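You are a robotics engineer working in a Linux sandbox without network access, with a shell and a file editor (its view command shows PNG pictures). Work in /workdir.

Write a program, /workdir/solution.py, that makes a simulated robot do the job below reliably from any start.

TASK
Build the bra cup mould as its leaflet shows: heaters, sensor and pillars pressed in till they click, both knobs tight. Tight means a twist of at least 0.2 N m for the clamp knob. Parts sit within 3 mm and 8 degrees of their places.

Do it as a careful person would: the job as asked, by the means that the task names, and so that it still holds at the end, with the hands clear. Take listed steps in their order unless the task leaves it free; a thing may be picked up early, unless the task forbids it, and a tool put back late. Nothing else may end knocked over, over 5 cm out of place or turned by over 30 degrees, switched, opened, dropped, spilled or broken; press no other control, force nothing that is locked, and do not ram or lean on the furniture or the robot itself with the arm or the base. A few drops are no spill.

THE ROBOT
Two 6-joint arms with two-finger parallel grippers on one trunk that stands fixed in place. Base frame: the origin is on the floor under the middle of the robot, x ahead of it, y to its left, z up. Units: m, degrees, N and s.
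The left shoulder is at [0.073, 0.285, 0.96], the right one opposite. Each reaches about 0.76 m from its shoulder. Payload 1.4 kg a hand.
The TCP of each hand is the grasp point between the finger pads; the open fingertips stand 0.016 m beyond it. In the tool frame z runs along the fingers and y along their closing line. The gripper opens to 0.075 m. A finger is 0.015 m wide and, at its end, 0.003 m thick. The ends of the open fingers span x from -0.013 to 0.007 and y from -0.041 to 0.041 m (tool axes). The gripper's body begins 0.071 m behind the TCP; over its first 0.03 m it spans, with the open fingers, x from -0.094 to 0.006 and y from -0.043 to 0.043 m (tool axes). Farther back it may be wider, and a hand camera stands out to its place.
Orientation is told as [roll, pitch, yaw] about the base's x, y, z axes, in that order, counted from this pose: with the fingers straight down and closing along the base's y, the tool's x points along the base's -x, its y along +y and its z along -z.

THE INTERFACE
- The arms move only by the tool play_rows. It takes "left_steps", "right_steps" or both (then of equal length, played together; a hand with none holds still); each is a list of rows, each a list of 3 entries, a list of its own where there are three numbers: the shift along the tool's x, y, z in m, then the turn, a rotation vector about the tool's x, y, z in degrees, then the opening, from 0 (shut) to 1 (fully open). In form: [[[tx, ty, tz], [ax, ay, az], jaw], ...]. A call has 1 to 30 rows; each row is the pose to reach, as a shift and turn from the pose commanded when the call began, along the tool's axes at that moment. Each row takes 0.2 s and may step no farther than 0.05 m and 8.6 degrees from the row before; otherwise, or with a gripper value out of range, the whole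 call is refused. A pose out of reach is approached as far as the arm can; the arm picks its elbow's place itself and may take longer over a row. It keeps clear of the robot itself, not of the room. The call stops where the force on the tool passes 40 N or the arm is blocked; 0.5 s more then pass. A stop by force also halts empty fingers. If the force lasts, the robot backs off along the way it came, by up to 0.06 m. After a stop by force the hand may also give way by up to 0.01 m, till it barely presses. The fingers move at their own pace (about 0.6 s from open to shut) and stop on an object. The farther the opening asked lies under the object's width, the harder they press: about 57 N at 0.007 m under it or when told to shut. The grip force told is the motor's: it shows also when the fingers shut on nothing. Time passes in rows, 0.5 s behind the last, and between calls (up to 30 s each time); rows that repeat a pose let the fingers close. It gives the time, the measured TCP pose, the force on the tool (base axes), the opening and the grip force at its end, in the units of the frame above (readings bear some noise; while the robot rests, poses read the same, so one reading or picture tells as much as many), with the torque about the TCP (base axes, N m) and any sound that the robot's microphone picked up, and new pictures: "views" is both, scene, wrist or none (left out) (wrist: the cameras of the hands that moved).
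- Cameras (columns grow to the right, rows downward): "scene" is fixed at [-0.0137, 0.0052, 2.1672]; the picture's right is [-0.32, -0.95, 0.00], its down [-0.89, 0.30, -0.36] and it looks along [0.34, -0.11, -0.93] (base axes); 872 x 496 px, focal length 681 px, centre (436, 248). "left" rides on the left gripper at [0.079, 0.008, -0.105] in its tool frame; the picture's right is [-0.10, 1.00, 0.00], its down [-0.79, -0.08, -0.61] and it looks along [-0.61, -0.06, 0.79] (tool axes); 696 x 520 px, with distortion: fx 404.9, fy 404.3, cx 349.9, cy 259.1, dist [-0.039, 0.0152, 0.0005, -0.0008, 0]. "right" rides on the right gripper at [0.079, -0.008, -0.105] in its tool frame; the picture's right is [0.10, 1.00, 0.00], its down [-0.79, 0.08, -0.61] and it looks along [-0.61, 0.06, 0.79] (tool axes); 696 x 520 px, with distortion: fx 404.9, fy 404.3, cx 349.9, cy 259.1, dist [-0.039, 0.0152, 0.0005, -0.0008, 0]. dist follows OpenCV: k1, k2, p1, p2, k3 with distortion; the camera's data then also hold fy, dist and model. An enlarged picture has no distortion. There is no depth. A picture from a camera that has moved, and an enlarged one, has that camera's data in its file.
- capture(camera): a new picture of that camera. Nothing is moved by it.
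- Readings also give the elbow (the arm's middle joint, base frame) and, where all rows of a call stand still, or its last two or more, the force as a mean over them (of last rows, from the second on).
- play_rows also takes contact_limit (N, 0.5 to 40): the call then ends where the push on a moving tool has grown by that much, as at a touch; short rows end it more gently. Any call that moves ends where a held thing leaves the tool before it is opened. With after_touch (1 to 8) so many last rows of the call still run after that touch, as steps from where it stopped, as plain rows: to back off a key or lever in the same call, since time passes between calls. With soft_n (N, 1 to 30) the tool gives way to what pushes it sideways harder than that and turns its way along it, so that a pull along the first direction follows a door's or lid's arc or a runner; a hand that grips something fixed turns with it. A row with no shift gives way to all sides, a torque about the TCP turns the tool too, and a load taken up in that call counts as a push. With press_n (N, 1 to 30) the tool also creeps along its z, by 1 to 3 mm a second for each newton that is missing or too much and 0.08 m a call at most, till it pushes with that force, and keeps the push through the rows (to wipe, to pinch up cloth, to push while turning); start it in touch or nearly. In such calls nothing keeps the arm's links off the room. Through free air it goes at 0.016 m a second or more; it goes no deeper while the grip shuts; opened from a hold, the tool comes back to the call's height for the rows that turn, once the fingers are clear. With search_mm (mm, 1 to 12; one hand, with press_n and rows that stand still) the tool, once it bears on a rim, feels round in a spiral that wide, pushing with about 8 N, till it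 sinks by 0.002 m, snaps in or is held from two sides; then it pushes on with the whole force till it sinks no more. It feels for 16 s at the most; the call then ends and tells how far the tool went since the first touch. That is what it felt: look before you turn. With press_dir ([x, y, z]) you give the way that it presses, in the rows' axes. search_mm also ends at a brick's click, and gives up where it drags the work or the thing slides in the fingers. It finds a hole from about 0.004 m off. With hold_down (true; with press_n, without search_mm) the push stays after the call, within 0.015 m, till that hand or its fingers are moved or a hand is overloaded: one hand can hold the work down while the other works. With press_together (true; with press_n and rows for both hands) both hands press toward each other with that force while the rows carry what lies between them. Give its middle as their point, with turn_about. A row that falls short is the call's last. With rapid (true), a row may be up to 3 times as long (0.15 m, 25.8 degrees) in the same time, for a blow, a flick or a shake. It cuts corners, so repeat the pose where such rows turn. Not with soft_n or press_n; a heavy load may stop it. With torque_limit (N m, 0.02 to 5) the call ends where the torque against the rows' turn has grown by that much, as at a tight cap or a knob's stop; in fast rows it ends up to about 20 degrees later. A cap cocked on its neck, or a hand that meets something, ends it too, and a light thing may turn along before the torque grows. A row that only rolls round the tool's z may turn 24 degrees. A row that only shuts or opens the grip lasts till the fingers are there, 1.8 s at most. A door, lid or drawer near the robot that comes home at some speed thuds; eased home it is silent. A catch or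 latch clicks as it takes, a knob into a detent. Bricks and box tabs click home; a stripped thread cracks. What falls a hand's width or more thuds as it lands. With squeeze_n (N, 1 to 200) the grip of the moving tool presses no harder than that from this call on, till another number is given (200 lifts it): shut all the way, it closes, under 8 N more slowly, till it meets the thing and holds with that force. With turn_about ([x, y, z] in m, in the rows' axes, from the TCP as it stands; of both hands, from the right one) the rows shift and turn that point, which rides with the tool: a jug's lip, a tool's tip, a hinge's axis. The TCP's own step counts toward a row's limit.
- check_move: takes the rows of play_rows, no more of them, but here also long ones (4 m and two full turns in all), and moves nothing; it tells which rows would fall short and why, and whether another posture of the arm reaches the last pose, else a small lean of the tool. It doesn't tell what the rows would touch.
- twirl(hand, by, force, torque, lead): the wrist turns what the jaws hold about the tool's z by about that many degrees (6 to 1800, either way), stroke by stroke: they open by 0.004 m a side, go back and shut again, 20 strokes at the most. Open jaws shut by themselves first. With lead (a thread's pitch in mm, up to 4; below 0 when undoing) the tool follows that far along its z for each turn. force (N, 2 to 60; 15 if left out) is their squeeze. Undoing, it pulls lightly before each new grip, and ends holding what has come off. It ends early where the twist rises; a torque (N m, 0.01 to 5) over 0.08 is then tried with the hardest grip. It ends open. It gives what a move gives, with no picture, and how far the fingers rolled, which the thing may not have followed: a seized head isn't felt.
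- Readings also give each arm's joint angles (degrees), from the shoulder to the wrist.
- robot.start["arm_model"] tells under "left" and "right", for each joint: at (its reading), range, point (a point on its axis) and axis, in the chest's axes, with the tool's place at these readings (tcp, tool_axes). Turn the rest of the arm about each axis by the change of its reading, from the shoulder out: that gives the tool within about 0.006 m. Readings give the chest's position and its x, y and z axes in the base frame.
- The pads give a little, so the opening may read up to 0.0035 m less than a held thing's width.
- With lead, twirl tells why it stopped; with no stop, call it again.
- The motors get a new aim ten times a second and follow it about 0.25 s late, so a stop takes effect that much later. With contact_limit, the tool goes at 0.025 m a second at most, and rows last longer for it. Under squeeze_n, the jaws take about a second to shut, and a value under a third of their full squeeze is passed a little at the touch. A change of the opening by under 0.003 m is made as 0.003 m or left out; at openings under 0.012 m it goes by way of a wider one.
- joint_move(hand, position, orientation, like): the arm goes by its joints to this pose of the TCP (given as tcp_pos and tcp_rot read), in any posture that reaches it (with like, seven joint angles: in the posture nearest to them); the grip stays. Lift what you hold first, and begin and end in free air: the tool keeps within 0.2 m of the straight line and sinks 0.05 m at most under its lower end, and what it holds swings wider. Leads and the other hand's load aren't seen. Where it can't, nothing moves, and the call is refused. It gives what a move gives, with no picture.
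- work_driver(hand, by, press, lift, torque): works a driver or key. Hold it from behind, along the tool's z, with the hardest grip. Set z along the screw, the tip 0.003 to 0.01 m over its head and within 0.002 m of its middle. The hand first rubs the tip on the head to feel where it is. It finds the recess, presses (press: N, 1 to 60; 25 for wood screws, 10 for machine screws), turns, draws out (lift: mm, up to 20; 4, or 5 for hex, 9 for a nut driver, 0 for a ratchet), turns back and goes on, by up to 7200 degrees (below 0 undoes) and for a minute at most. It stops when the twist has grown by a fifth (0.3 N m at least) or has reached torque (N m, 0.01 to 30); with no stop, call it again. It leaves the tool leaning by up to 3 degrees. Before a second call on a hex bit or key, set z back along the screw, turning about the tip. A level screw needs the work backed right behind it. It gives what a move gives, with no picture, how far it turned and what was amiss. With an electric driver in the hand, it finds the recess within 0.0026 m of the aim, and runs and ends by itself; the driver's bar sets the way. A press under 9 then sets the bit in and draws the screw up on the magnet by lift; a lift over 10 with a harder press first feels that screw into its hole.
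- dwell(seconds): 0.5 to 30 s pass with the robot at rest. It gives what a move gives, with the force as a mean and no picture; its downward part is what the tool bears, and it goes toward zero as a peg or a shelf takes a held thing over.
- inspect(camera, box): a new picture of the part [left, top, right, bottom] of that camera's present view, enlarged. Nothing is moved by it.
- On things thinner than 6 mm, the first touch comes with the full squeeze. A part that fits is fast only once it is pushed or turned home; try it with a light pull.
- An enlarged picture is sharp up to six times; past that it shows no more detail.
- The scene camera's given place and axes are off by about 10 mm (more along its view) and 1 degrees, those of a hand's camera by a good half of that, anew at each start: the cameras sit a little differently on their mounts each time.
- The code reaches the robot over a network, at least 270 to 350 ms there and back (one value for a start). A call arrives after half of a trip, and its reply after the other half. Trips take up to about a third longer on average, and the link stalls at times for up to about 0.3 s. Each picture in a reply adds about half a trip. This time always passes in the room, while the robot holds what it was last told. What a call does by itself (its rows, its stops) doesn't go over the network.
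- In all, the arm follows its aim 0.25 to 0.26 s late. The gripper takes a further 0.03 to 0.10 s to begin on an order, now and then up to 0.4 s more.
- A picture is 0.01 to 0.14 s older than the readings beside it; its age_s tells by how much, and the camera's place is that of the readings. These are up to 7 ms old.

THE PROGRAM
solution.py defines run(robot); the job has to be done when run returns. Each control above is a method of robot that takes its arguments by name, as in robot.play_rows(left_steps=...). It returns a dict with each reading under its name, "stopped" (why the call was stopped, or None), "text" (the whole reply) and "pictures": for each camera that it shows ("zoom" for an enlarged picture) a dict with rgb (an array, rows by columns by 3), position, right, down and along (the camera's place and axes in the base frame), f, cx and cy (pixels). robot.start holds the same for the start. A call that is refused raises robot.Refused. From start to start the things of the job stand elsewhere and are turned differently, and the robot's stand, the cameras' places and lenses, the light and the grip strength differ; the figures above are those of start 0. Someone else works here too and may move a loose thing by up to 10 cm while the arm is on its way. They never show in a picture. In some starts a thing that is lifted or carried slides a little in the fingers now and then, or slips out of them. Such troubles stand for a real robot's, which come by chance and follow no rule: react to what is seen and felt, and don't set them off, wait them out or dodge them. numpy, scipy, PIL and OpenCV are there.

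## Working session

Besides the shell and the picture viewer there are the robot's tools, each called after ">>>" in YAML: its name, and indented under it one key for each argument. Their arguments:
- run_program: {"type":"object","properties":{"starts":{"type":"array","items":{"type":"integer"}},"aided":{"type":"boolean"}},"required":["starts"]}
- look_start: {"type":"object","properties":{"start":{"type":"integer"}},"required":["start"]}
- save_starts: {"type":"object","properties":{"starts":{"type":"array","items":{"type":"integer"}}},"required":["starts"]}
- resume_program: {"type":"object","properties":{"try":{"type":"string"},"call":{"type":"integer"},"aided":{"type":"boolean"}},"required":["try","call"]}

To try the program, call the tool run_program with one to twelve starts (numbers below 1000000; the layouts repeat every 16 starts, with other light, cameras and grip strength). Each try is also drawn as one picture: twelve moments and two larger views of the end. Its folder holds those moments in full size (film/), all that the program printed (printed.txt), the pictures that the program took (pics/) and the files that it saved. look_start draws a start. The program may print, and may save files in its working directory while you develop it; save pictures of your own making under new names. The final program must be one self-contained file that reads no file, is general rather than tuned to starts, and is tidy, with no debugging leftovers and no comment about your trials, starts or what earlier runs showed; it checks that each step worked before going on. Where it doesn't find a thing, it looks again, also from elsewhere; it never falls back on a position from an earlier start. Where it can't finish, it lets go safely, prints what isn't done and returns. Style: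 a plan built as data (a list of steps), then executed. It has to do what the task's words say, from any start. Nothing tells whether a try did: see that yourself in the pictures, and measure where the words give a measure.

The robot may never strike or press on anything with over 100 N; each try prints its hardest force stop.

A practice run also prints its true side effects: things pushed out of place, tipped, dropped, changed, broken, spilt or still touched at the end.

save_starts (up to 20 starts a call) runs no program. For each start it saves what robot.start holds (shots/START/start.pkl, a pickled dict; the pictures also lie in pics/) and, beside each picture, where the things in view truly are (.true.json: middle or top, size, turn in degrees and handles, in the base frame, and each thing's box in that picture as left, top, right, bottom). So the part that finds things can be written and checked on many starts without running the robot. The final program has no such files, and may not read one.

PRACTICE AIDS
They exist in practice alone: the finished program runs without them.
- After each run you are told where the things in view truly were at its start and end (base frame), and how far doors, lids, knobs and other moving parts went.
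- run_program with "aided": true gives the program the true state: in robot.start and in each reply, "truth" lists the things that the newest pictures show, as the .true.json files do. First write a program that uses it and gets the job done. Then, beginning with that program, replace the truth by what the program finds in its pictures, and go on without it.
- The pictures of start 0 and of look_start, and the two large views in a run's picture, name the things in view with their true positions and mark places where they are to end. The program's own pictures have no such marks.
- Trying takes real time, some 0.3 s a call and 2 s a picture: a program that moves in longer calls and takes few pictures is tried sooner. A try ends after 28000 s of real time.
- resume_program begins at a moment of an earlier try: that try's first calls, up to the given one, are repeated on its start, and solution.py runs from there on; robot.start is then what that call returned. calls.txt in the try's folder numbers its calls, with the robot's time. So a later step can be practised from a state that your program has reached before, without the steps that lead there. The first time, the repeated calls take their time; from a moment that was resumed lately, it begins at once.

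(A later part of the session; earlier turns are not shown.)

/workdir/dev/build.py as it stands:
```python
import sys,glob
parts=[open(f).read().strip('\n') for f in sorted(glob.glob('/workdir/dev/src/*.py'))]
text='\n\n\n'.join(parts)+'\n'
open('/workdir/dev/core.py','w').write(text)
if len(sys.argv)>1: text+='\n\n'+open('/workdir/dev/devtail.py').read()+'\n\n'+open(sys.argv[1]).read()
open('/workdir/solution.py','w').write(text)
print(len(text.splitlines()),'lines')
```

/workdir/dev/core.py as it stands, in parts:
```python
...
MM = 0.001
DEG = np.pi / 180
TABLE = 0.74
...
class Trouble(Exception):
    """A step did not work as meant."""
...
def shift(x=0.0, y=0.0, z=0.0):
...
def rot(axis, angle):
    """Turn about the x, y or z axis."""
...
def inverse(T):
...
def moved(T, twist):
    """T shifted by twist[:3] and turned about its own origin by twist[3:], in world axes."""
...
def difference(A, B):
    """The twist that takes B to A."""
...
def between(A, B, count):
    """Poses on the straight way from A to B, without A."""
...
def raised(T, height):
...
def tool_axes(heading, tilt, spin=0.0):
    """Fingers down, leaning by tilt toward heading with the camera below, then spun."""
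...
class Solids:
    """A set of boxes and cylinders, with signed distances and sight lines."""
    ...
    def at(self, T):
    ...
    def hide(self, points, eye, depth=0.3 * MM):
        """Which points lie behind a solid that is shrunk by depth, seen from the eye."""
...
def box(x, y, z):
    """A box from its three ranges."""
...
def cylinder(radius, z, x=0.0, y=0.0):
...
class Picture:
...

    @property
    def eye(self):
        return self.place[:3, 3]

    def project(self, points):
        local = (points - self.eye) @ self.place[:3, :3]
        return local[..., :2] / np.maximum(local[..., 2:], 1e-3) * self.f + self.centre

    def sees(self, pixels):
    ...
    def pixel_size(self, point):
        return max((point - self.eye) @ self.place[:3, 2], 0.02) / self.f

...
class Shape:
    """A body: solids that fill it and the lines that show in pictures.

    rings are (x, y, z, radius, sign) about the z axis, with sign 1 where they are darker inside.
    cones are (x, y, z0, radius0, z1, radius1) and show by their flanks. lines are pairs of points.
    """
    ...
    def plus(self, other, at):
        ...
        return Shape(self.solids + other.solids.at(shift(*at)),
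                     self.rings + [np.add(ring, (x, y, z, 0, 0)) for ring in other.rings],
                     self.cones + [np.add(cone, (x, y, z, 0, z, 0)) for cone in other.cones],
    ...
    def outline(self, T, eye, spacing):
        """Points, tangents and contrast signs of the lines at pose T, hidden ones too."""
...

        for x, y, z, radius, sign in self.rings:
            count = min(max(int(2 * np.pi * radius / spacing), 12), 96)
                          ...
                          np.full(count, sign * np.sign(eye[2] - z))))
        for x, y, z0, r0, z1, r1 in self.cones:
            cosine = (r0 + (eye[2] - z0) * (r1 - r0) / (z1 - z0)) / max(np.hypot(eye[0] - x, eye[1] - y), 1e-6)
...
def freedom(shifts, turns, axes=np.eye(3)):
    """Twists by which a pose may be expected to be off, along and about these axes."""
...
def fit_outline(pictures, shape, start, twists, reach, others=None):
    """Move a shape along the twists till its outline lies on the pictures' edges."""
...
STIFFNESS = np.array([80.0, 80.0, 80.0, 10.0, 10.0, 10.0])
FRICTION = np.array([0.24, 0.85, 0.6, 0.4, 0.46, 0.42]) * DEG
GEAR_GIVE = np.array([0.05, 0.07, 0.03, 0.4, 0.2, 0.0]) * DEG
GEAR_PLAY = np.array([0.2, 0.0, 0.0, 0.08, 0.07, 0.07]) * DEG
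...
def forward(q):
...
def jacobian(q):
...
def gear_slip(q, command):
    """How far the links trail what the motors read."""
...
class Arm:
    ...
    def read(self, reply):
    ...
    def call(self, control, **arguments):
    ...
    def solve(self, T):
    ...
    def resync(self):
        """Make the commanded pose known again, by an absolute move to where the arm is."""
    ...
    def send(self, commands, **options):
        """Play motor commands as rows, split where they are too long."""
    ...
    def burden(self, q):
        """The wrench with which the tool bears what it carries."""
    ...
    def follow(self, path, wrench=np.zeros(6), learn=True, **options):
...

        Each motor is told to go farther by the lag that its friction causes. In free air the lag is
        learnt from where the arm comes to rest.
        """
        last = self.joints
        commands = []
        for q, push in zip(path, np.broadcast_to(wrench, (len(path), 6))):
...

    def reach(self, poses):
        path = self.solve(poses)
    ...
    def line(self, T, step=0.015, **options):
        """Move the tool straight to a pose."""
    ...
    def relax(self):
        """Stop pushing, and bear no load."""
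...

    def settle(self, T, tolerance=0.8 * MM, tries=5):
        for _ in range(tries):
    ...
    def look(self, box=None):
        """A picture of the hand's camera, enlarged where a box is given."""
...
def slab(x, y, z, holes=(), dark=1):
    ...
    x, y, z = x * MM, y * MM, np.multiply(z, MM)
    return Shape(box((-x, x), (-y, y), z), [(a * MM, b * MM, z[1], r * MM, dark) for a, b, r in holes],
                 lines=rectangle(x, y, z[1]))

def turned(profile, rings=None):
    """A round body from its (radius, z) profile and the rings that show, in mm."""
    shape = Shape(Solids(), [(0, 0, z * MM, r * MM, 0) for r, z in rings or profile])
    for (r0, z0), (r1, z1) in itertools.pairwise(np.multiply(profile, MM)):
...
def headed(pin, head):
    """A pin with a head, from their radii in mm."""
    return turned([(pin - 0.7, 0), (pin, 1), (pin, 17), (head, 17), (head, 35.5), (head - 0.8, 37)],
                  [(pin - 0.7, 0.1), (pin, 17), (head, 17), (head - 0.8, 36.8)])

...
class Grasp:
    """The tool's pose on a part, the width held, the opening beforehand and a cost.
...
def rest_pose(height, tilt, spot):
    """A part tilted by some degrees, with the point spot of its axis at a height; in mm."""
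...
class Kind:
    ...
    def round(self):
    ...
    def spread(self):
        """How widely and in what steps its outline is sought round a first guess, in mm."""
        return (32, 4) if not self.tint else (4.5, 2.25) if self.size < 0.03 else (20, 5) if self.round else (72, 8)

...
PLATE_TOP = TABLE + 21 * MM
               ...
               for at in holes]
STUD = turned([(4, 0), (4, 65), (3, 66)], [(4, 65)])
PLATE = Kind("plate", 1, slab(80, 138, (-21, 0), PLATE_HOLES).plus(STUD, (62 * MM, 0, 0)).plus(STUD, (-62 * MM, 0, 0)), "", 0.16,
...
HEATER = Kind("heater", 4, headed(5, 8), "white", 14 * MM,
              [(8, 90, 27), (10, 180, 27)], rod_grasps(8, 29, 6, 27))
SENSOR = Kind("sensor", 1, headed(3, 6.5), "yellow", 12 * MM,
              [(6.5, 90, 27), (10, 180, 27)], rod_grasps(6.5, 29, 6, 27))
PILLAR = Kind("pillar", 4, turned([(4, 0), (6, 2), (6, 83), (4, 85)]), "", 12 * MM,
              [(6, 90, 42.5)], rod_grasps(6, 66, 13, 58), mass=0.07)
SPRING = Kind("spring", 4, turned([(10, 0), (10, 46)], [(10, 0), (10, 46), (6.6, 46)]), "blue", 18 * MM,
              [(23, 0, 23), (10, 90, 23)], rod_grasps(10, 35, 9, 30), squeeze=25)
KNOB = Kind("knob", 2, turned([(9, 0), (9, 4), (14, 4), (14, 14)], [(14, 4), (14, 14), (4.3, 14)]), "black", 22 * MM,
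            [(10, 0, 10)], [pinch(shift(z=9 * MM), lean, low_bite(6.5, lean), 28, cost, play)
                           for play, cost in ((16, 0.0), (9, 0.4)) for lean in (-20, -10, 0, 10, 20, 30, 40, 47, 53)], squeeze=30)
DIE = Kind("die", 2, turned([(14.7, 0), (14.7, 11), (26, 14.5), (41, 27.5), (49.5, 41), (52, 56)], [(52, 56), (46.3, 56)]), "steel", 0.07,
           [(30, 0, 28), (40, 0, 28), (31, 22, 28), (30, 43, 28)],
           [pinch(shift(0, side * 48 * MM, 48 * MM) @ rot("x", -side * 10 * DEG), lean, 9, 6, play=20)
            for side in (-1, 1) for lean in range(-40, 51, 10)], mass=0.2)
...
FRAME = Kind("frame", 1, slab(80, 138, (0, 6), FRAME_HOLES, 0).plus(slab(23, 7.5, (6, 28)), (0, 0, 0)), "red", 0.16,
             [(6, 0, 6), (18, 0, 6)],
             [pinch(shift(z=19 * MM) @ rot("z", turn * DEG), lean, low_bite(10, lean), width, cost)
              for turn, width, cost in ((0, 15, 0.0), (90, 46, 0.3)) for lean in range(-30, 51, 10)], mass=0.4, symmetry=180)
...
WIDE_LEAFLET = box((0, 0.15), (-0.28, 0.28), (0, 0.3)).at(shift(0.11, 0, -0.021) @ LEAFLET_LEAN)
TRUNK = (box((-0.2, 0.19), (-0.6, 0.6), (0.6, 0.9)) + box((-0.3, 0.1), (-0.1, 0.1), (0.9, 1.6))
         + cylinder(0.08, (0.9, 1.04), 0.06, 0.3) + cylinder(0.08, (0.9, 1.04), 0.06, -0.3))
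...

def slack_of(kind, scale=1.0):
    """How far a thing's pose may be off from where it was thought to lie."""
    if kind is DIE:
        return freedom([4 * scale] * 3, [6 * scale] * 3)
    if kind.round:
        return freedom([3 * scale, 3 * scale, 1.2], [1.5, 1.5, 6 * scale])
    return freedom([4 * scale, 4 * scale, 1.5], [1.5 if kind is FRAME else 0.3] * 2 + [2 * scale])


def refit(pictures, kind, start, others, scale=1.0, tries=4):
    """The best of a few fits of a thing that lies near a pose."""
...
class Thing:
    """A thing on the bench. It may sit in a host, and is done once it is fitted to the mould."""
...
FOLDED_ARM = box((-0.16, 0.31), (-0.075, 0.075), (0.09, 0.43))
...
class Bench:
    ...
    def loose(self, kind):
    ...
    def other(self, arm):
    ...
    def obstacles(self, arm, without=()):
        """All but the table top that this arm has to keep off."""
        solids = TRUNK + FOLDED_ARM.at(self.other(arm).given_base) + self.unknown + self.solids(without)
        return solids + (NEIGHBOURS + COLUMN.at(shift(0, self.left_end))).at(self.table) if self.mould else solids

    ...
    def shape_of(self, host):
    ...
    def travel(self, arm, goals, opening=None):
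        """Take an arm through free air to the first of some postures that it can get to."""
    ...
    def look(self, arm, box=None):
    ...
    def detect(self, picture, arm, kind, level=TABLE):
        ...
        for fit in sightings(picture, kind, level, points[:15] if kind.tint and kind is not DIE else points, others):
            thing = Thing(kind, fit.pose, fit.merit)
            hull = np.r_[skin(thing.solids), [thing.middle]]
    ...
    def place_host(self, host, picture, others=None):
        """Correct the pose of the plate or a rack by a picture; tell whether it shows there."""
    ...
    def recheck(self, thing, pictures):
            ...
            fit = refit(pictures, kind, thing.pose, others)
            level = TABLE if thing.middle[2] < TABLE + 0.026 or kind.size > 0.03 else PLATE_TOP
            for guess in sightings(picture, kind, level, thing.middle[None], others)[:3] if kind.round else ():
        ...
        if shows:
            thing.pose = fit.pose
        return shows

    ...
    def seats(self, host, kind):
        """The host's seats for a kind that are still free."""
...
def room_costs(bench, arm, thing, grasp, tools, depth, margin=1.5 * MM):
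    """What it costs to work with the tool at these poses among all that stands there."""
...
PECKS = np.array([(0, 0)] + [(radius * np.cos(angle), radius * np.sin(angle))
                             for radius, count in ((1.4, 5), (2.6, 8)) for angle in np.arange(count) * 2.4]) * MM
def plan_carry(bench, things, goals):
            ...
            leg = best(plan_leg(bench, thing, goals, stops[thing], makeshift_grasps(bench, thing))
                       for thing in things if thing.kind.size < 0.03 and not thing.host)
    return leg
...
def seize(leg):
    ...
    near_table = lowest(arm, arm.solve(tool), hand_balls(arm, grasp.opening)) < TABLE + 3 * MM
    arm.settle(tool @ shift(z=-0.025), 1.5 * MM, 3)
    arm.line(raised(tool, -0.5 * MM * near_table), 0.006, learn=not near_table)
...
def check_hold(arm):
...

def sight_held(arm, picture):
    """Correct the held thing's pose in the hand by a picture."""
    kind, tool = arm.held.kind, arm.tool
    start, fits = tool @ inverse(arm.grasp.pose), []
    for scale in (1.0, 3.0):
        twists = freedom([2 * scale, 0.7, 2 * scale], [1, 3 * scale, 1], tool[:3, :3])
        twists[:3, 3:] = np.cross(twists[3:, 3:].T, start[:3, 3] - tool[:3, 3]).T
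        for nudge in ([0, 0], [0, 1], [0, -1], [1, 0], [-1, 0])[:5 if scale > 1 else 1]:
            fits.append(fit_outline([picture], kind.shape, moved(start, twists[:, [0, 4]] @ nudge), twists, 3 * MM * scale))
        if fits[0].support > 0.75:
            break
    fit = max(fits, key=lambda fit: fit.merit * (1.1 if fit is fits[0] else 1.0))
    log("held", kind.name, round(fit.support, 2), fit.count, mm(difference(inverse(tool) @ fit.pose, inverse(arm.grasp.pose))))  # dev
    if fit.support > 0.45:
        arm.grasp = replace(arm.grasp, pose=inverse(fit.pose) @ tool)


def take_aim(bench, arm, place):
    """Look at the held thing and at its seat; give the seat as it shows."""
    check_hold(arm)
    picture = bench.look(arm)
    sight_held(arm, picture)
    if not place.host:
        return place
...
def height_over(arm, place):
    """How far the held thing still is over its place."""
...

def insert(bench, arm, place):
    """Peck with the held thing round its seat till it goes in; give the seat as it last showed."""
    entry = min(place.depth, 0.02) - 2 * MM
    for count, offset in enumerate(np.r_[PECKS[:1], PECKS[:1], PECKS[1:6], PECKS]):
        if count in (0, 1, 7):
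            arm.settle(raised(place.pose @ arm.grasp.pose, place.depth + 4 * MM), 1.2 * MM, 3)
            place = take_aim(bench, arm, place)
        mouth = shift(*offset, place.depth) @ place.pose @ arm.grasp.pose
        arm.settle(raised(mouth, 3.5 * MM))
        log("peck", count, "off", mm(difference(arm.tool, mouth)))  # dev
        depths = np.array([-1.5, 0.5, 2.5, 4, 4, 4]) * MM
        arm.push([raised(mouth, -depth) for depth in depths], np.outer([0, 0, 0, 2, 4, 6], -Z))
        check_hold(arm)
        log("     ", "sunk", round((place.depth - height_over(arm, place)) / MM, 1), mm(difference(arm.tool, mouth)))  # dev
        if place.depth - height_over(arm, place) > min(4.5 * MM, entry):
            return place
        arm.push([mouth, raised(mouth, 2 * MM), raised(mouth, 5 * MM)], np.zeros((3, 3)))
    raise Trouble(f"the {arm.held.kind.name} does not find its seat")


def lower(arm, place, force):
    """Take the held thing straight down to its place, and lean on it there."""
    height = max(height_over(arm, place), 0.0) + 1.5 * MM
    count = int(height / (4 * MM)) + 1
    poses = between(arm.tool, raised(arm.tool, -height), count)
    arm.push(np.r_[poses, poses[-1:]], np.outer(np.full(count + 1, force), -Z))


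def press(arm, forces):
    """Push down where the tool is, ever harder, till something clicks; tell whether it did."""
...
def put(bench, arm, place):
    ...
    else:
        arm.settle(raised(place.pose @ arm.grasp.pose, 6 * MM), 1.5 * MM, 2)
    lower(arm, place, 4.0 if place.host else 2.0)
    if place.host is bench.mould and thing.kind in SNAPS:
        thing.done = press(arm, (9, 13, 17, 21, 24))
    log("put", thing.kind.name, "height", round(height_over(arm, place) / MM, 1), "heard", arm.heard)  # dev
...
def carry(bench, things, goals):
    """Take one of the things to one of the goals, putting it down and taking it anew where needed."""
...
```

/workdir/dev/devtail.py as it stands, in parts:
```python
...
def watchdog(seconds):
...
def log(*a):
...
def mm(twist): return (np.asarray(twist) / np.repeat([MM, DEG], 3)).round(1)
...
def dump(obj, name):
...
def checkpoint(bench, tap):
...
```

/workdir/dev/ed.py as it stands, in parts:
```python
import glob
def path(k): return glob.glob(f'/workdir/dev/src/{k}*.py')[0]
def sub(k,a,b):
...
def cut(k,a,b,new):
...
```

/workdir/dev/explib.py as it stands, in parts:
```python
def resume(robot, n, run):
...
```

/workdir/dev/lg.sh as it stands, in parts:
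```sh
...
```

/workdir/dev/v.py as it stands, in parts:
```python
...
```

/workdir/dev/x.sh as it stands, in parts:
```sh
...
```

```bash
cd /workdir
python3 - <<'E'
import sys; sys.path.insert(0,'dev')
from ed import *
sub('40','(head - 0.8, 36.8)])','(head - 0.4, 36.4)])')
cut('40','TRUNK = (',None,'''TRUNK = (box((-0.3, 0.1), (-0.1, 0.1), (0.0, 1.6)) + cylinder(0.08, (0.9, 1.04), 0.06, 0.3) + cylinder(0.08, (0.9, 1.04), 0.06, -0.3))
''')
sub('40','TRUNK = (box((-0.3, 0.1), (-0.1, 0.1), (0.0, 1.6)) + cylinder(0.08, (0.9, 1.04), 0.06, 0.3) + cylinder(0.08, (0.9, 1.04), 0.06, -0.3))',
 'TRUNK = box((-0.3, 0.1), (-0.1, 0.1), (0.0, 1.6)) + cylinder(0.08, (0.9, 1.04), 0.06, 0.3) + cylinder(0.08, (0.9, 1.04), 0.06, -0.3)')
sub('60','''        solids = TRUNK + FOLDED_ARM.at(self.other(arm).given_base) + self.unknown + self.solids(without)
''','''        edge = min(0.18, self.table[0, 3] + self.front - 0.05) if self.mould else 0.18
        platform = box((-0.2, edge), (-0.47, 0.47), (0.835, 0.9))
        solids = TRUNK + platform + FOLDED_ARM.at(self.other(arm).given_base) + self.unknown + self.solids(without)
''')
cut('30','        last = self.joints\n','    def reach(','''        last, commands = self.joints, []
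        idle = np.abs(path - last).max(0) < 0.17 * DEG
        for q, push in zip(path, np.broadcast_to(wrench, (len(path), 6))):
            self.rising = np.where(np.abs(q - last) > 0.15 * DEG, q > last, self.rising)
            last = np.where(np.abs(q - last) > 0.15 * DEG, q, last)
            lag = np.where(idle, self.lags.mean(0), np.where(self.rising, self.lags[1], self.lags[0]))
            lag = lag + jacobian(q).T @ (push + self.burden(q)) / STIFFNESS
            commands.append(q - self.errors[6:12] + gear_slip(q, q + lag) + lag)
        self.send(np.array(commands), **options)
        if learn:
            miss = np.clip(path[-1] - self.joints, -2 * DEG, 2 * DEG)
            miss = 0.5 * miss - 0.35 * np.clip(miss, -AIM_NOISE, AIM_NOISE)
            self.lags += miss * np.where([~self.rising, self.rising], 1.0, 0.7)
            middle = np.clip(self.lags.mean(0), -4 * DEG, 4 * DEG)
            half = np.clip((self.lags[1] - self.lags[0]) / 2, 0.5 * FRICTION, 1.6 * FRICTION)
            self.lags = np.array([middle - half, middle + half])

''')
sub('30','GEAR_GIVE =','AIM_NOISE = 0.35 * DEG\nGEAR_GIVE =')
sub('30','''        Each motor is told to go farther by the lag that its friction causes. In free air the lag is
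        learnt from where the arm comes to rest.''','''        Each motor that has to move is told to go farther by the lag that its friction causes. In free
        air the lag is learnt from where the arm comes to rest.''')
sub('30','tolerance=0.8 * MM, tries=5','tolerance=1.5 * MM, tries=3')
sub('45','''def refit(''','''def rested(kind, T):
    """The pose nearest to T in which a small part lies or stands flat on the table or on the plate."""
    height, tilt, spot = min(kind.rests, key=lambda rest: abs(np.cos(rest[1] * DEG) - T[2, 2]))
    x, y, z = (T @ shift(z=spot * MM))[:3, 3]
    level = TABLE if z - height * MM < (TABLE + PLATE_TOP) / 2 else PLATE_TOP
    return shift(x, y, level) @ rot("z", np.arctan2(T[1, 2], T[0, 2])) @ rest_pose(height, tilt, spot)


def refit(''')
cut('45','def slack_of','def rested','''def slack_of(kind, scale=1.0):
    """How far a thing's pose may be off from where it was thought to lie."""
    if kind is DIE:
        return freedom([4 * scale] * 3, [6 * scale] * 3)
    if kind.round:
        return freedom([3 * scale, 3 * scale, 1.0], [0.5, 0.5, 6 * scale])
    return freedom([4 * scale, 4 * scale, 1.5], [1.5 if kind is FRAME else 0.3] * 2 + [2 * scale])


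''')
sub('60','''            thing.pose = fit.pose
        return shows''','''            thing.pose = rested(kind, fit.pose) if kind.small and not thing.host else fit.pose
        return shows''')
sub('60','''            thing = Thing(kind, fit.pose, fit.merit)''','''            thing = Thing(kind, rested(kind, fit.pose) if kind.small else fit.pose, fit.merit)''')
sub('40','''    @property
    def middle(self):
        return self.rests''','''    @property
    def small(self):
        return self.size < 0.03

    @property
    def middle(self):
        return self.rests''')
sub('40','(4.5, 2.25) if self.size < 0.03','(4.5, 2.25) if self.small')
sub('60','thing.middle[2] < TABLE + 0.026 or kind.size > 0.03','thing.middle[2] < TABLE + 0.026 or not kind.small')
sub('80','thing.kind.size < 0.03','thing.kind.small')
cut('80','def sight_held','def take_aim','''def sight_held(arm, picture):
    """Correct the held thing's pose in the hand by a picture."""
    kind, tool = arm.held.kind, arm.tool
    start = tool @ inverse(arm.grasp.pose)
    pads = tool @ shift(z=8 * MM) @ rot("y", -34 * DEG)

    def fitted(shifts, turns, nudge, reach):
        twists = freedom(shifts, turns, pads[:3, :3])
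        twists[:3, 3:] = np.cross(twists[3:, 3:].T, start[:3, 3] - pads[:3, 3]).T
        return fit_outline([picture], kind.shape, moved(start, twists[:, [0, 4]] @ nudge), twists, reach)

    fit = fitted([2, 0.7, 0.5], [0.5, 1.0, 0.5], (0, 0), 3 * MM) if kind.small else fitted([3, 2, 3], [2, 2, 2], (0, 0), 8 * MM)
    if fit.support < 0.7:
        rival = max((fitted([5, 1, 3], [1, 8, 1], nudge, 8 * MM) for nudge in ((0, 0), (0, 1), (0, -1), (1, 0), (-1, 0))),
                    key=lambda fit: fit.merit)
        if rival.support > fit.support + 0.15:
            fit = rival
    log("held", kind.name, round(fit.support, 2), fit.count, mm(difference(inverse(tool) @ fit.pose, inverse(arm.grasp.pose))))  # dev
    if fit.support > 0.45:
        arm.grasp = replace(arm.grasp, pose=inverse(fit.pose) @ tool)


''')
cut('80','def insert','def lower','''def insert(bench, arm, place):
    """Peck with the held thing round its seat till it goes in; give the seat as it last showed."""
    for count, offset in enumerate(np.r_[np.zeros((3, 2)), PECKS, PECKS]):
        if count % 6 == 3 or count == 0:
            arm.line(raised(place.pose @ arm.grasp.pose, place.depth + 6 * MM))
            place = take_aim(bench, arm, place)
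        mouth = shift(*offset, place.depth) @ place.pose @ arm.grasp.pose
        for _ in range(4):
            arm.line(raised(mouth, 4 * MM))
            if np.linalg.norm((arm.tool - mouth)[:2, 3]) < 1.5 * MM:
                break
        log("peck", count, "off", mm(difference(arm.tool, mouth)))  # dev
        sunk = 0.0
        for depths, forces, least in (([0, 3, 4], [0, 1, 3], 1.5 * MM), ([7, 10, 10], [3, 5, 6], 6.5 * MM)):
            arm.push([raised(mouth, -depth * MM) for depth in depths], np.outer(forces, -Z))
            check_hold(arm)
            sunk = place.depth - height_over(arm, place)
            log("     ", "sunk", round(sunk / MM, 1), mm(difference(arm.tool, mouth)))  # dev
            if sunk < least:
                break
        else:
            return place
        arm.push(between(arm.tool, raised(arm.tool, sunk + 5 * MM), 2), np.zeros((2, 3)))
    raise Trouble(f"the {arm.held.kind.name} does not find its seat")


''')
sub('80','thing.done = press(arm, (9, 13, 17, 21, 24))','thing.done = press(arm, (10, 15, 20, 24, 27))')
sub('80','arm.settle(tool @ shift(z=-0.025), 1.5 * MM, 3)','arm.settle(tool @ shift(z=-0.025), 2.5 * MM)')
sub('80','arm.settle(raised(place.pose @ arm.grasp.pose, 6 * MM), 1.5 * MM, 2)','arm.line(raised(place.pose @ arm.grasp.pose, 6 * MM))')
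s=open(path('80')).read()
s+='''

def press_home(bench, thing):
    """Press a pin that stands in its hole with the shut fingertips; tell whether it clicked."""
    top = thing.pose @ shift(z=thing.kind.length)
    options = []
    for arm, lean in itertools.product(bench.arms, range(-30, 51, 10)):
        tips = Grasp(tool_axes(0, lean * DEG) @ shift(-1.5 * MM - 5 * MM * np.sign(lean), 0, -16 * MM), 0.0, 0.0)
        tools = top @ thing.kind.spins @ tips.pose
        costs = room_costs(bench, arm, thing, tips, tools, 5 * MM) + bench.chance.uniform(0, 0.3)
        options.append((costs.min(), arm, tools[costs.argmin()]))
    cost, arm, tool = min(options, key=lambda option: option[0])
    if not np.isfinite(cost):
        raise Trouble(f"no hand gets at the {thing.kind.name} to press it")
    bench.travel(arm, [arm.reach(raised(tool, 27 * MM))], 0.0)
    before = bench.mould.pose
    bench.place_host(bench.mould, bench.look(arm))
    tool = bench.mould.pose @ inverse(before) @ tool
    arm.heard = ""
    arm.settle(raised(tool, 14 * MM), 2 * MM)
    arm.push(between(arm.tool, tool, 5), np.outer([0, 0, 0, 2, 4], -Z))
    clicked = press(arm, (10, 16, 22, 27, 31, 35))
    log("pressed", thing.kind.name, clicked, mm(difference(arm.tool, tool)))  # dev
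    arm.relax()
    arm.line(raised(tool, 27 * MM))
    return clicked
'''
open(path('80'),'w').write(s)
E
cat > dev/exp12.py <<'E'
def run(robot):
    watchdog(1500)
    tap, B, R, L = resume(robot, 117, '021_start6')
    for t in B.things:
        if t.kind.small and not t.host: t.pose = rested(t.kind, t.pose)
    for kind in (HEATER, HEATER, SENSOR, PILLAR, PILLAR, PILLAR, PILLAR):
        try:
            seat = max(B.seats(B.mould, kind), key=lambda p: np.linalg.norm((p.pose - R.base)[:2, 3]))
            t = carry(B, B.loose(kind), [seat]); print(kind.name, t.done, tap.n)
            if not t.done: print('pressed', press_home(B, t))
            t.done = True; checkpoint(B, tap)
        except Trouble as e:
            print('TROUBLE', e); log(traceback.format_exc()); dump(B, f'end{tap.n}.pkl')
            if R.held or L.held: break
E
dev/x.sh 12
```

```text
1941 lines
built
```

>>> resume_program:
  try: "021_start6"
  call: 117
  aided: true

```text
start 6: the program ran to its end; ended at 638 s after 182 calls; force stops 0; side effects: cm pillar3 is still touched; picture: runs/030_start6/film.png
truly, at the start (base frame, m): die spring middle [0.336, -0.289, 0.763], turned 168.0 degrees; die spring middle [0.269, -0.31, 0.763], turned -16.0 degrees; die spring middle [0.282, 0.018, 0.763], turned 12.0 degrees; die spring middle [0.483, -0.552, 0.763], turned 78.0 degrees; cup die middle [0.324, 0.423, 0.77], turned 8.0 degrees; cup die middle [0.324, 0.188, 0.78], turned -83.0 degrees; clamp frame middle [0.566, 0.376, 0.766], turned -17.0 degrees; guide pillar middle [0.495, -0.238, 0.787], turned -97.0 degrees; guide pillar middle [0.489, -0.288, 0.787], turned -97.0 degrees; guide pillar middle [0.482, -0.337, 0.787], turned -97.0 degrees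; guide pillar middle [0.476, -0.387, 0.787], turned -97.0 degrees; heater cartridge middle [0.241, -0.254, 0.748], turned 41.0 degrees; heater cartridge middle [0.648, -0.284, 0.748], turned 3.0 degrees; heater cartridge middle [0.283, -0.047, 0.748], turned -167.0 degrees; heater cartridge middle [0.315, -0.108, 0.748], turned 149.0 degrees; heat sensor middle [0.588, -0.283, 0.746], turned -47.0 degrees
truly, at the end (base frame, m): die spring middle [0.336, -0.289, 0.763], turned 168.0 degrees; die spring middle [0.269, -0.31, 0.763], turned -16.0 degrees; die spring middle [0.282, 0.018, 0.763], turned 12.0 degrees; die spring middle [0.483, -0.552, 0.763], turned 78.0 degrees; cup die middle [0.324, 0.423, 0.77], turned 8.0 degrees; cup die middle [0.324, 0.188, 0.78], turned -83.0 degrees; clamp frame middle [0.566, 0.376, 0.766], turned -17.0 degrees; guide pillar middle [0.495, -0.238, 0.787], turned -97.0 degrees; guide pillar middle [0.489, -0.288, 0.787], turned -97.0 degrees; guide pillar middle [0.482, -0.337, 0.787], turned -97.0 degrees; guide pillar middle [0.501, 0.086, 0.83], turned -105.0 degrees; heater cartridge middle [0.241, -0.254, 0.748], turned 41.0 degrees; heater cartridge middle [0.648, -0.284, 0.748], turned 3.0 degrees; heater cartridge middle [0.507, 0.007, 0.77], turned 2.0 degrees; heater cartridge middle [0.315, -0.108, 0.748], turned 149.0 degrees; heat sensor middle [0.41, -0.035, 0.764], turned -137.0 degrees
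heater False 226
TROUBLE the left arm was stopped: stopped in row 3 (left hand): the arm was blocked (hand on something outside); the commanded pose is now the measured one
TROUBLE the heater is not where it was
sensor True 287
TROUBLE the plate is not where it was
```

```bash
cd /workdir; dev/lg.sh 030_start6 100 | grep -v "^host\|^recheck"
```

```text
plan heater 8.3 158 0l10:0.4 126l10:0.1 126l12:0.6 1l12:1.5
plan heater 8.1 134 0l10:0.2 126l10:0.1 126l12:0.6 1l12:1.5
plan heater 9.3 121 0r15:1.2 114r15:0.0 114l11:0.5 1l11:1.9
seize heater left miss 0.9 1 0.5 -0.1 0.2 -0 tilt 25
held heater 0.74 60 3.6 0.5 -3 0.1 1.6 0.2
put heater height 1.4 heard 
plan heater 4.9 14 0l12:0.6 1l12:1.5
seize heater left miss -0.1 -2.6 0.1 0.3 -0.1 0.1 tilt 53
held heater 0.88 31 1.6 -0.2 7 0.3 4.9 0.2
held heater 0.92 26 -0.2 -0 0 0 -0.2 0 
peck 0 off -0.8 0.8 3.1 0.1 0.3 0.1
 sunk 6.1 0.6 1.7 -6 0.7 -0.3 0.1
 sunk 6.2 0.8 1.8 -6.1 0.5 -0.2 -0.1
peck 1 off -0.4 1.2 3.1 0.2 0.2 -0.1
 sunk 6.2 1.1 1.8 -6.1 0.6 0.1 0.4
 sunk 6.1 1.1 2.1 -6 0.4 -0.4 -0.3
peck 2 off -0.2 -1.2 1.6 0.3 -0.1 -0.4
 sunk 6.6 -1.3 0.6 -6.5 0.7 0.1 0.1
 sunk 6.1 -0.7 0.7 -6 0.6 -0 -0.5
held heater 0.92 26 -0.1 -0 0.1 0 -0.1 0 
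peck 3 off -0.4 -1 3.1 0.1 0.1 -0.2
 sunk 4.8 -0.4 1 -4.7 0.5 -0 -0 
 sunk 4.6 -0.6 0.9 -4.5 0.1 0 -0 
peck 4 off 0.6 -0.6 5.5 -0 -0 0.1
 sunk 4.8 -1.6 -0.2 -4.8 0 0.1 0.1
 sunk 4.5 -1.2 0 -4.4 0.3 0.2 0.1
peck 5 off 0.3 -0.1 3.9 -0 -0.1 0.1
 sunk 4.7 -0.6 0.9 -4.7 0.2 -0 0.1
 sunk 4.7 -0.1 2.3 -4.7 0.2 0 0.3
peck 6 off 0.3 -1.9 3.6 -0 -0.4 -0.1
 sunk 4.8 -0.4 0.1 -4.8 -0.1 -0 0 
 sunk 4.8 -0.5 -0.6 -4.8 0.1 0.2 -0 
peck 7 off 1 -0.4 2.7 -0.2 -0.2 0.2
 sunk 4.6 0.2 -0.3 -4.5 0.2 -0.6 -0.4
 sunk 4.7 1.6 1.8 -4.7 -0.2 0.1 0.4
peck 8 off -0.9 0.6 2.8 0.1 0.3 0 
 sunk 4.9 -0.1 -0.7 -4.8 0.2 -0.4 -0.1
 sunk 4.5 1.1 1 -4.4 0.3 -0.5 0.1
held heater 0.9 28 0 -0.1 0.1 0 -0 0 
peck 9 off -0.4 1.2 2.1 0 0.1 0.1
 sunk 5.8 1 2.4 -5.7 0.5 -0.1 0.1
 sunk 5.9 1.1 2.2 -5.8 0.5 -0 0.1
peck 10 off 0.2 0.6 1.1 0.1 0 0.1
 sunk 6.0 -0.9 2.9 -6 0.3 0.2 0.2
 sunk 5.8 -0.6 2.9 -5.7 0.6 0.4 0.1
peck 11 off -0.9 -0.1 4.1 0.1 -0 -0 
 sunk 6.5 -0.8 1.6 -6.6 -0.4 0.8 0.3
 sunk 6.6 -0.5 2.1 -6.7 -0.3 0.6 0.4
put heater height 10.6 heard 
Traceback most recent call last:
 File "solution.py" line 1937 in run
 if not t.done: printpressed press_homeB t
 ~~~~~~~~~~^^^^^^
 File "solution.py" line 1844 in press_home
 clicked = pressarm 10 16 22 27 31 35
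 File "solution.py" line 1777 in press
 arm.pusharm.tool * 3 np.outerforce - 3 force force -Z
 ~~~~~~~~^^^^^^^^^^^^^^^^^^^^^^^^^^^^^^^^^^^^^^^^^^^^^^^^^^^^^^^^^
 File "solution.py" line 689 in push
 self.followself.reachnp.poses np.c_forces np.zeroslenposes 3 learn=False
 ~~~~~~~~~~~^^^^^^^^^^^^^^^^^^^^^^^^^^^^^^^^^^^^^^^^^^^^^^^^^^^^^^^^^^^^^^^^^^^^^^^^^^^^^^^^^^^^
 File "solution.py" line 666 in follow
 self.sendnp.commands **options
 ~~~~~~~~~^^^^^^^^^^^^^^^^^^^^^^^^^^^^^^^
 File "solution.py" line 642 in send
 raise Troublef"the {self.side} arm was stopped: {self.replystopped or out of reach}"
<run_path>.Trouble: the left arm was stopped: stopped in row 3 left hand: the arm was blocked hand o

plan heater 4.2 16 0r1:0.9 1r1:0.8
Traceback most recent call last:
 File "solution.py" line 1936 in run
 t = carryB B.loosekind seat; printkind.name t.done tap.n
 File "solution.py" line 1815 in carry
 leg = approachbench leg goals
 File "solution.py" line 1633 in approach
 raise Troublef"the {thing.kind.name} is not where it was"
<run_path>.Trouble: the heater is not where it was

plan sensor 9.3 54 0r41:0.4 8r41:0.0 8r12:0.6 1r12:1.4
seize sensor right miss -1 1.6 2.2 0.1 0.1 -0.4 tilt 14
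put sensor height 2.6 heard 
plan sensor 4.8 8 0r12:0.6 1r12:1.4
seize sensor right miss -0.4 0.9 1 -0.2 -0.1 0.1 tilt 53
held sensor 0.95 23 2 -0.4 -3.5 -0.1 1.5 -0.1
held sensor 1.0 24 0.2 0 0 -0 0.3 -0 
peck 0 off 0 -0.2 4.7 0.3 0.3 -0.3
 sunk -4.6 -0.7 1.3 4.5 0.3 0.2 0.1
peck 1 off -0.5 0 4 0.2 0.3 -0.1
 sunk 10.2 -1.4 1 -10.1 -0.4 -0.6 0.4
 sunk 10.2 -0.3 0.1 -10.2 0.3 -0.1 -0 
put sensor height 6.0 heard snap
CHECKPOINT 287
plan pillar 3.7 2 0r4:0.6 1r4:0.7
plan pillar 3.8 2 0r4:0.6 1r4:0.7
plan pillar 3.8 2 0r4:0.6 1r4:0.7
plan pillar 3.7 2 0r4:0.6 1r4:0.7
seize pillar right miss 1 1.4 -0.7 -0.3 0 -0.1 tilt 30
held pillar 0.74 94 0.1 -0.1 -0.7 0.1 0.5 -0.1
Traceback most recent call last:
 File "solution.py" line 1936 in run
 t = carryB B.loosekind seat; printkind.name t.done tap.n
 File "solution.py" line 1818 in carry
 putbench leg.arm leg.place
 ~~~^^^^^^^^^^^^^^^^^^^^^^^^^^^
 File "solution.py" line 1796 in put
 place = bringbench arm place
 File "solution.py" line 1727 in bring
 place = take_aimbench arm place
 File "solution.py" line 1713 in take_aim
 raise Troublef"the {place.host.kind.name} is not where it was"
<run_path>.Trouble: the plate is not where it was
```

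```bash
cd /workdir; dev/lg.sh 030_start6 100 | grep "^host\|^recheck" | tr '\n' ';'; grep -B1 -A1 "^held" runs/030_start6/log.txt | grep capture | awk '{print $1}' | tr '\n' ' '; grep -B3 -A3 'blocked' runs/030_start6/log.txt | head -12 | cut -c1-150;  ls runs/030_start6/*.p* | tr '\n' ' ' | sed 's#runs/030_start6/##g'
```

```text
recheck heater 0.66 0.66 90 1.9 -1.2 -1.9 0 0 0.3;recheck heater 0.45 0.5 78 -0.1 -0.1 -2.1 0.1 0 -0.2;recheck heater 0.74 0.73 82 -1.5 -1.2 -1 0.2 0.1 0.4;recheck heater 0.56 0.59 47 -0 0.1 -0.9 0.3 0.1 0.1;host plate 0.93 254 -1.5 -1.5 -0.6 0.1 -0 -0.1;host plate 0.96 202 1.6 0.1 0.8 -0 -0.2 0.1;host plate 0.97 208 -1.2 1.2 -1.4 0.1 0.2 0.1;host plate 0.96 216 -0.2 -1.4 1 -0 -0.1 -0.2;host plate 0.78 273 0.6 1.6 -1.4 -0 0 0.1;host plate 0.83 448 1.3 0.6 1.2 0 -0.1 -0.1;recheck heater 0.2 0.2 40 1 -2.9 0 0 0 0 ;recheck sensor 0.75 0.73 72 2.5 3.6 -1.1 -0.1 0.1 -0.4;recheck sensor 0.44 0.54 84 -2 -0.8 -0.4 0 -0 3.1;recheck sensor 0.63 0.63 70 -0.6 5.1 -0.9 0 -0.1 1.4;recheck sensor 0.56 0.5 38 -0.3 -0.4 0.4 -0 0.1 -0.3;host plate 0.66 403 0.7 -2.2 0 -0.1 0.2 -0.1;host plate 0.65 414 -0.3 1.2 -0.1 -0.1 -0.1 0.3;host rack 0.88 354 1 0.7 0.2 0.1 0.2 0.1;recheck pillar 0.74 0.76 33 0 -0 -0 0 0 -0;host rack 0.79 378 -0.4 -1 -0.1 -0 0 -0.2;recheck pillar 0.61 0.61 101 0.4 0.3 -0.1 -0.1 -0.1 0 ;host plate 0.0 0 0 0 0 0 0 0;#129 #151 #153 #169 #205 #272 #274 #299    #232 t497.2 play_rows l n3 p[0.4967, 0.035, 0.7782] F[-1.7, 0.7, 15.4] w0.0 g41.8 
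   #233 t498.6 play_rows l n3 p[0.496, 0.0364, 0.7755] F[0.2, -0.3, 22.1] w0.0 g41.7 
   #234 t500.0 play_rows l n3 p[0.4953, 0.0366, 0.7745] F[0.6, -0.1, 27.1] w0.0 g41.7 
   #235 t501.8 play_rows l n3 p[0.4953, 0.0313, 0.7818] F[-0.3, 0.3, 3.3] w0.0 g41.7 stopped in row 3 (left hand): the arm was blocked (hand on someth
Traceback (most recent call last):
  File "solution.py", line 1937, in run
    if not t.done: print('pressed', press_home(B, t))
--
    ~~~~~~~~~^^^^^^^^^^^^^^^^^^^^^^^^^^^^^^^
  File "solution.py", line 642, in send
    raise Trouble(f"the {self.side} arm was stopped: {self.reply['stopped'] or 'out of reach'}")
<run_path>.Trouble: the left arm was stopped: stopped in row 3 (left hand): the arm was blocked (hand on something outside); the commanded pose is now
cp287.pkl end235.pkl end241.pkl end299.pkl film.png p120.pic p122.pic p129.pic p137.pic p140.pic p151.pic p153.pic p169.pic p205.pic p228.pic p241.pic p243.pic p245.pic p261.pic p263.pic p272.pic p274.pic p290.pic p292.pic p299.pic solution.py 
```

```bash
cd /workdir; python3 dev/v.py 030_start6 0.8 140 151 228 272 292 299
```

```text
(no output)
```

View /workdir/tmp/m.png

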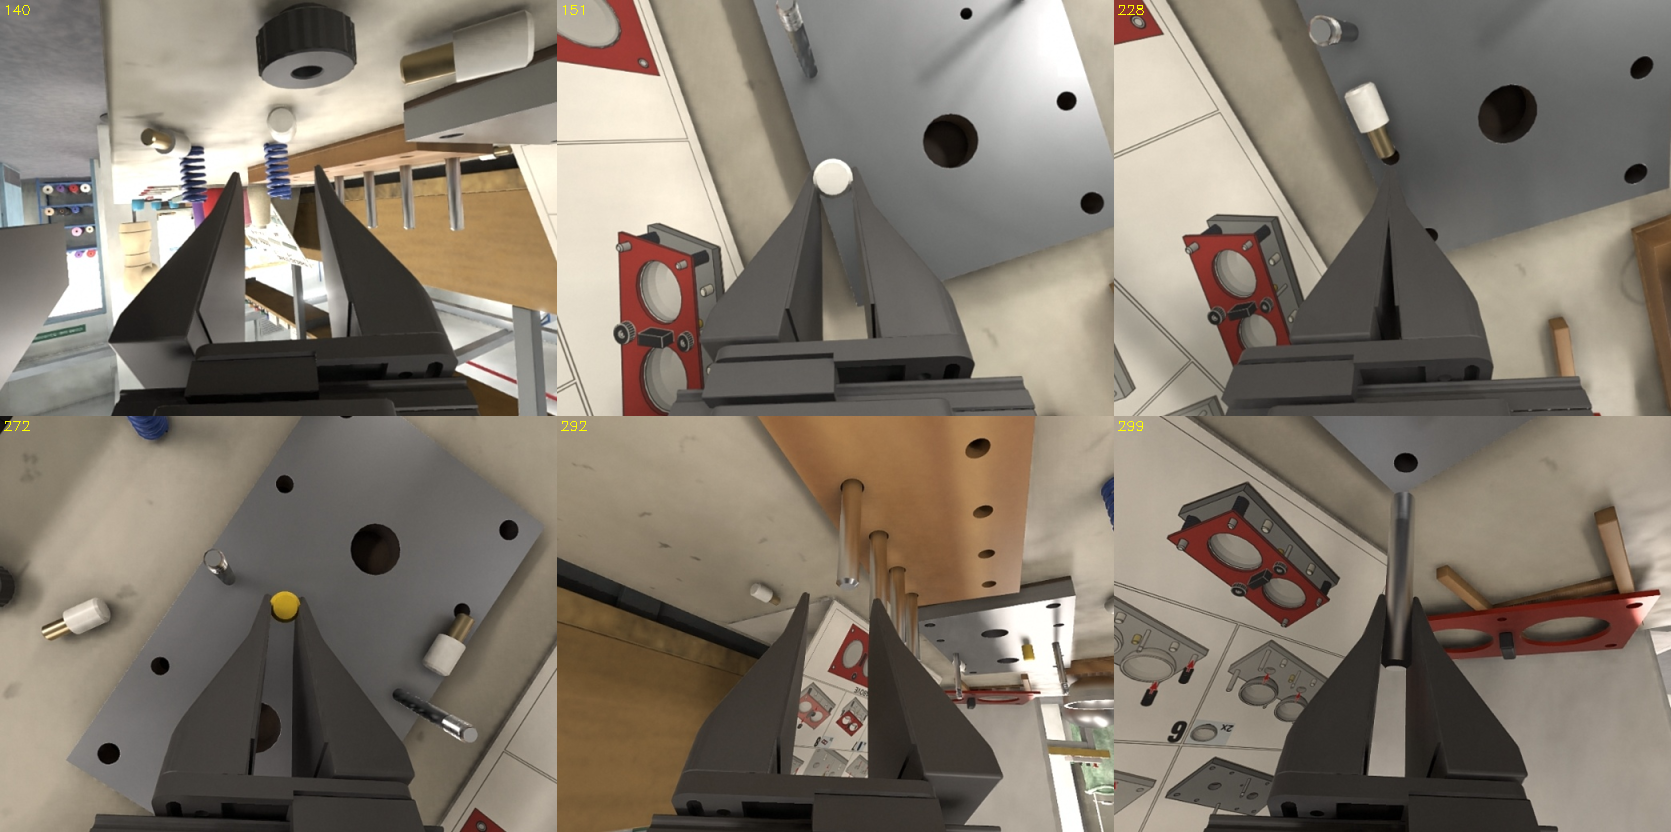

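```bash
cd /workdir; python3 dev/build.py tmp/none.py >/dev/null; cat > tmp/a.py <<'E'
import sys; sys.path[:0]=['/workdir/dev']
from off import *
def dev(q,F):
    d=jacobian(q).T@np.r_[0,0,-F,0,0,0]/STIFFNESS; t=difference(forward(q+d),forward(q))
    return (d/DEG).round(), round(np.linalg.norm(t[:3])*1000), round(np.linalg.norm(t[3:])/DEG), ((q+d)/DEG).round()
B=load('030_start6','end235.pkl'); L=B.arms[1]
print(np.arccos(-L.tool[2,2])/DEG, dev(L.joints,27),dev(L.joints,31))
for n,k in ((186,1),(250,0),(300,0)):
    B=load('029_start6',n); a=B.arms[k]; q=a.solve(a.tool@shift(z=.055)); print(n,dev(q,24))
B=load('030_start6','end299.pkl'); p=P('030_start6',299); R=B.arms[0]
pts,_,_=B.shape_of(B.mould).outline(B.mould.pose,p.eye,.002); s=p.sees(p.project(pts)); print(s.sum(), p.eye)
for t in B.things: print(t.kind.name, t.solids.hide(pts[s],p.eye,-.0009).sum(),end='; ')
print(B.leaflet.hide(pts[s],p.eye).sum(), p.screen.hide(pts[s],p.eye).sum())
E
python3 tmp/a.py
```

```text
9.799433562554494 (array([  0.,   9.,   5.,   0., -11.,  -0.]), 125, 18, array([-24.,  74.,  61.,  61.,  -1., -99.])) (array([  0.,  11.,   5.,   0., -13.,  -0.]), 143, 21, array([-24.,  75.,  61.,  61.,  -3., -99.]))
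186 (array([  0.,   8.,   4.,  -1., -19.,  -0.]), 136, 22, array([-14.,  76.,  63.,  55.,  20., -92.]))
250 (array([ 0.,  8.,  4., -3., 15.,  0.]), 112, 17, array([ 10.,  71.,  65.,  60., -39., -99.]))
300 (array([  0.,   7.,   3.,  -2., -19.,   0.]), 115, 21, array([ 65.,  63.,  88.,  40.,  20., -84.]))
53 [ 0.42 -0.01  0.9 ]
plate 47; rack 0; pillar 0; pillar 0; pillar 0; pillar 0; frame 0; die 0; die 0; die rack 0; spring 0; spring 0; spring 0; spring 0; knob 0; knob 0; sensor 0; heater 0; heater 0; heater 7; heater 0; 0 0
```

```bash
cd /workdir; python3 - <<'E'
import sys; sys.path.insert(0,'dev')
from ed import *
sub('20','return max((point - self.eye) @ self.place[:3, 2], 0.02) / self.f','return max((point - self.eye) @ self.place[:3, 2], 0.7 * np.linalg.norm(point - self.eye)) / self.f')
sub('20','''    rings are (x, y, z, radius, sign) about the z axis, with sign 1 where they are darker inside.
''','''    rings are (x, y, z, radius, sign, bevel) about the z axis, with sign 1 where they are darker inside.
''')
sub('20','np.add(ring, (x, y, z, 0, 0))','np.add(ring, (x, y, z, 0, 0, 0))')
cut('20','        for x, y, z, radius, sign in self.rings:','        for x, y, z0, r0, z1, r1 in self.cones','''        for x, y, z, radius, sign, bevel in self.rings:
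            count = min(max(int(2 * np.pi * radius / spacing), 12), 96)
            angle = np.arange(count)[:, None] * 2 * np.pi / count
            out = np.cos(angle) * X + np.sin(angle) * Y
            aside = np.abs(out @ (eye - [x, y, z]) - radius)[:, None]
            share = aside / (aside + abs(eye[2] - z) + 1e-9)
            parts.append(([x, y, z] + (radius - share * abs(bevel)) * out - (1 - share) * bevel * Z, np.cross(Z, out),
                          np.full(count, sign * np.sign(eye[2] - z))))
''')
sub('40','(a * MM, b * MM, z[1], r * MM, dark)','(a * MM, b * MM, z[1], r * MM, dark, 0)')
sub('40','''    """A round body from its (radius, z) profile and the rings that show, in mm."""
    shape = Shape(Solids(), [(0, 0, z * MM, r * MM, 0) for r, z in rings or profile])''','''    """A round body from its (radius, z) profile and the (radius, z, bevel) rings that show, in mm."""
    shape = Shape(Solids(), [np.multiply((0, 0, z, r, 0, bevel), MM) for r, z, bevel in rings])''')
sub('40','def turned(profile, rings=None):','def turned(profile, rings):')
sub('40','[(pin - 0.7, 0.1), (pin, 17), (head, 17), (head - 0.4, 36.4)]','[(pin, 0, -0.9), (pin, 17, 0), (head, 17, 0), (head, 37, 1.4)]')
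sub('40','(head, 35.5), (head - 0.8, 37)]','(head, 35.5), (head - 1.4, 37)]')
sub('40','[(4, 65)])','[(4, 66, 1)])')
sub('40','turned([(4, 0), (6, 2), (6, 83), (4, 85)])','turned([(4, 0), (6, 2), (6, 83), (4, 85)], [(6, 0, -2), (6, 85, 2)])')
sub('40','[(10, 0), (10, 46), (6.6, 46)]','[(10, 0, 0), (10, 46, 0), (6.6, 46, 0)]')
sub('40','[(14, 4), (14, 14), (4.3, 14)]','[(14, 4, 0), (14, 14, 0), (4.3, 14, 0)]')
sub('40','[(52, 56), (46.3, 56)]','[(52, 56, 0), (46.3, 56, 0)]')
cut('80','    fit = fitted([2, 0.7, 0.5]','        if rival.support','''    end_on = abs(start[:3, 2] @ pads[:3, 2]) > 0.85
    fit = fitted([2, 0.7, 0.05], [0.3, 0.3 if end_on else 1.0, 0.3], (0, 0), 3 * MM) if kind.small else fitted([3, 2, 3], [2, 2, 2], (0, 0), 8 * MM)
    if fit.support < 0.7:
        rival = max((fitted([5, 1, 0.1 if end_on else 3], [0.5, 8, 0.5], nudge, 8 * MM) for nudge in ((0, 0), (0, 1), (0, -1), (1, 0), (-1, 0))),
                    key=lambda fit: fit.merit)
''')
E
cat > dev/exp13.py <<'E'
def run(robot):
    watchdog(900)
    tap, B, R, L = resume(robot, 117, '021_start6')
    dummy = Thing(KNOB, shift(0, 0, 0))
    def pose_at(x, y):
        options = []
        for lean in range(-30, 51, 10):
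            tips = Grasp(tool_axes(0, lean * DEG) @ shift(-1.5 * MM - 5 * MM * np.sign(lean), 0, -16 * MM), 0.0, 0.0)
            tools = shift(x, y, TABLE + 0.003) @ HEATER.spins @ tips.pose
            costs = room_costs(B, R, dummy, tips, tools, 5 * MM)
            options.append((costs.min(), tools[costs.argmin()]))
        return raised(min(options, key=lambda o: o[0])[1], -0.003)
    def state(tag):
        t = difference(forward(R.command), forward(R.motors))
        log(tag, 'dev', round(np.linalg.norm(t[:3]) / MM), round(np.linalg.norm(t[3:]) / DEG), ((R.command - R.motors) / DEG).round(), 'F', R.reply['right_wrist_force'])
    for x, y in ((0.36, -0.55), (0.64, -0.5)):
        tool = pose_at(x, y); log('pose', x, y, np.arccos(-tool[2, 2]) / DEG)
        for mode in ('ff', 'press', 'both'):
            B.travel(R, [R.reach(raised(tool, 0.03))], 0.0)
            R.push(between(R.tool, tool, 6), np.outer([0, 0, 0, 0, 2, 4], -Z))
            try:
                if mode == 'ff':
                    for f in (10, 15, 18, 21, 24, 27, 30, 33, 36):
                        R.push([R.tool] * 3, np.outer([f - 3, f, f], -Z)); state(f'ff {f}')
                else:
                    if mode == 'both':
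                        R.push([R.tool] * 4, np.outer([8, 12, 15, 15], -Z)); state('pre')
                    for k in range(3):
                        d = forward(R.command)[:3, :3].T @ -Z
                        r = R.call('play_rows', right_steps=[[[0, 0, 0], [0, 0, 0], 0]] * 25, press_n=30, press_dir=d.tolist())
                        log(mode, k, r['right_tcp_pos'], r['right_wrist_force'], r['stopped'])
                    R.command = R.motors.copy(); R.lost = True
            except Trouble as e:
                log('T', e)
            if R.lost:
                R.call('play_rows', right_steps=[[[0, 0, -0.04 * k], [0, 0, 0], 0] for k in range(1, 3)]); log('after', R.reply['right_tcp_pos'], R.reply['right_wrist_force'])
                if R.tool[2, 3] < tool[2, 3] + 0.01: R.call('play_rows', right_steps=[[[0, 0, -0.04 * k], [0, 0, 0], 0] for k in range(1, 4)])
                R.resync()
            else: R.relax()
            R.line(raised(tool, 0.04))
E
dev/x.sh 13
```

```text
1970 lines
built
```

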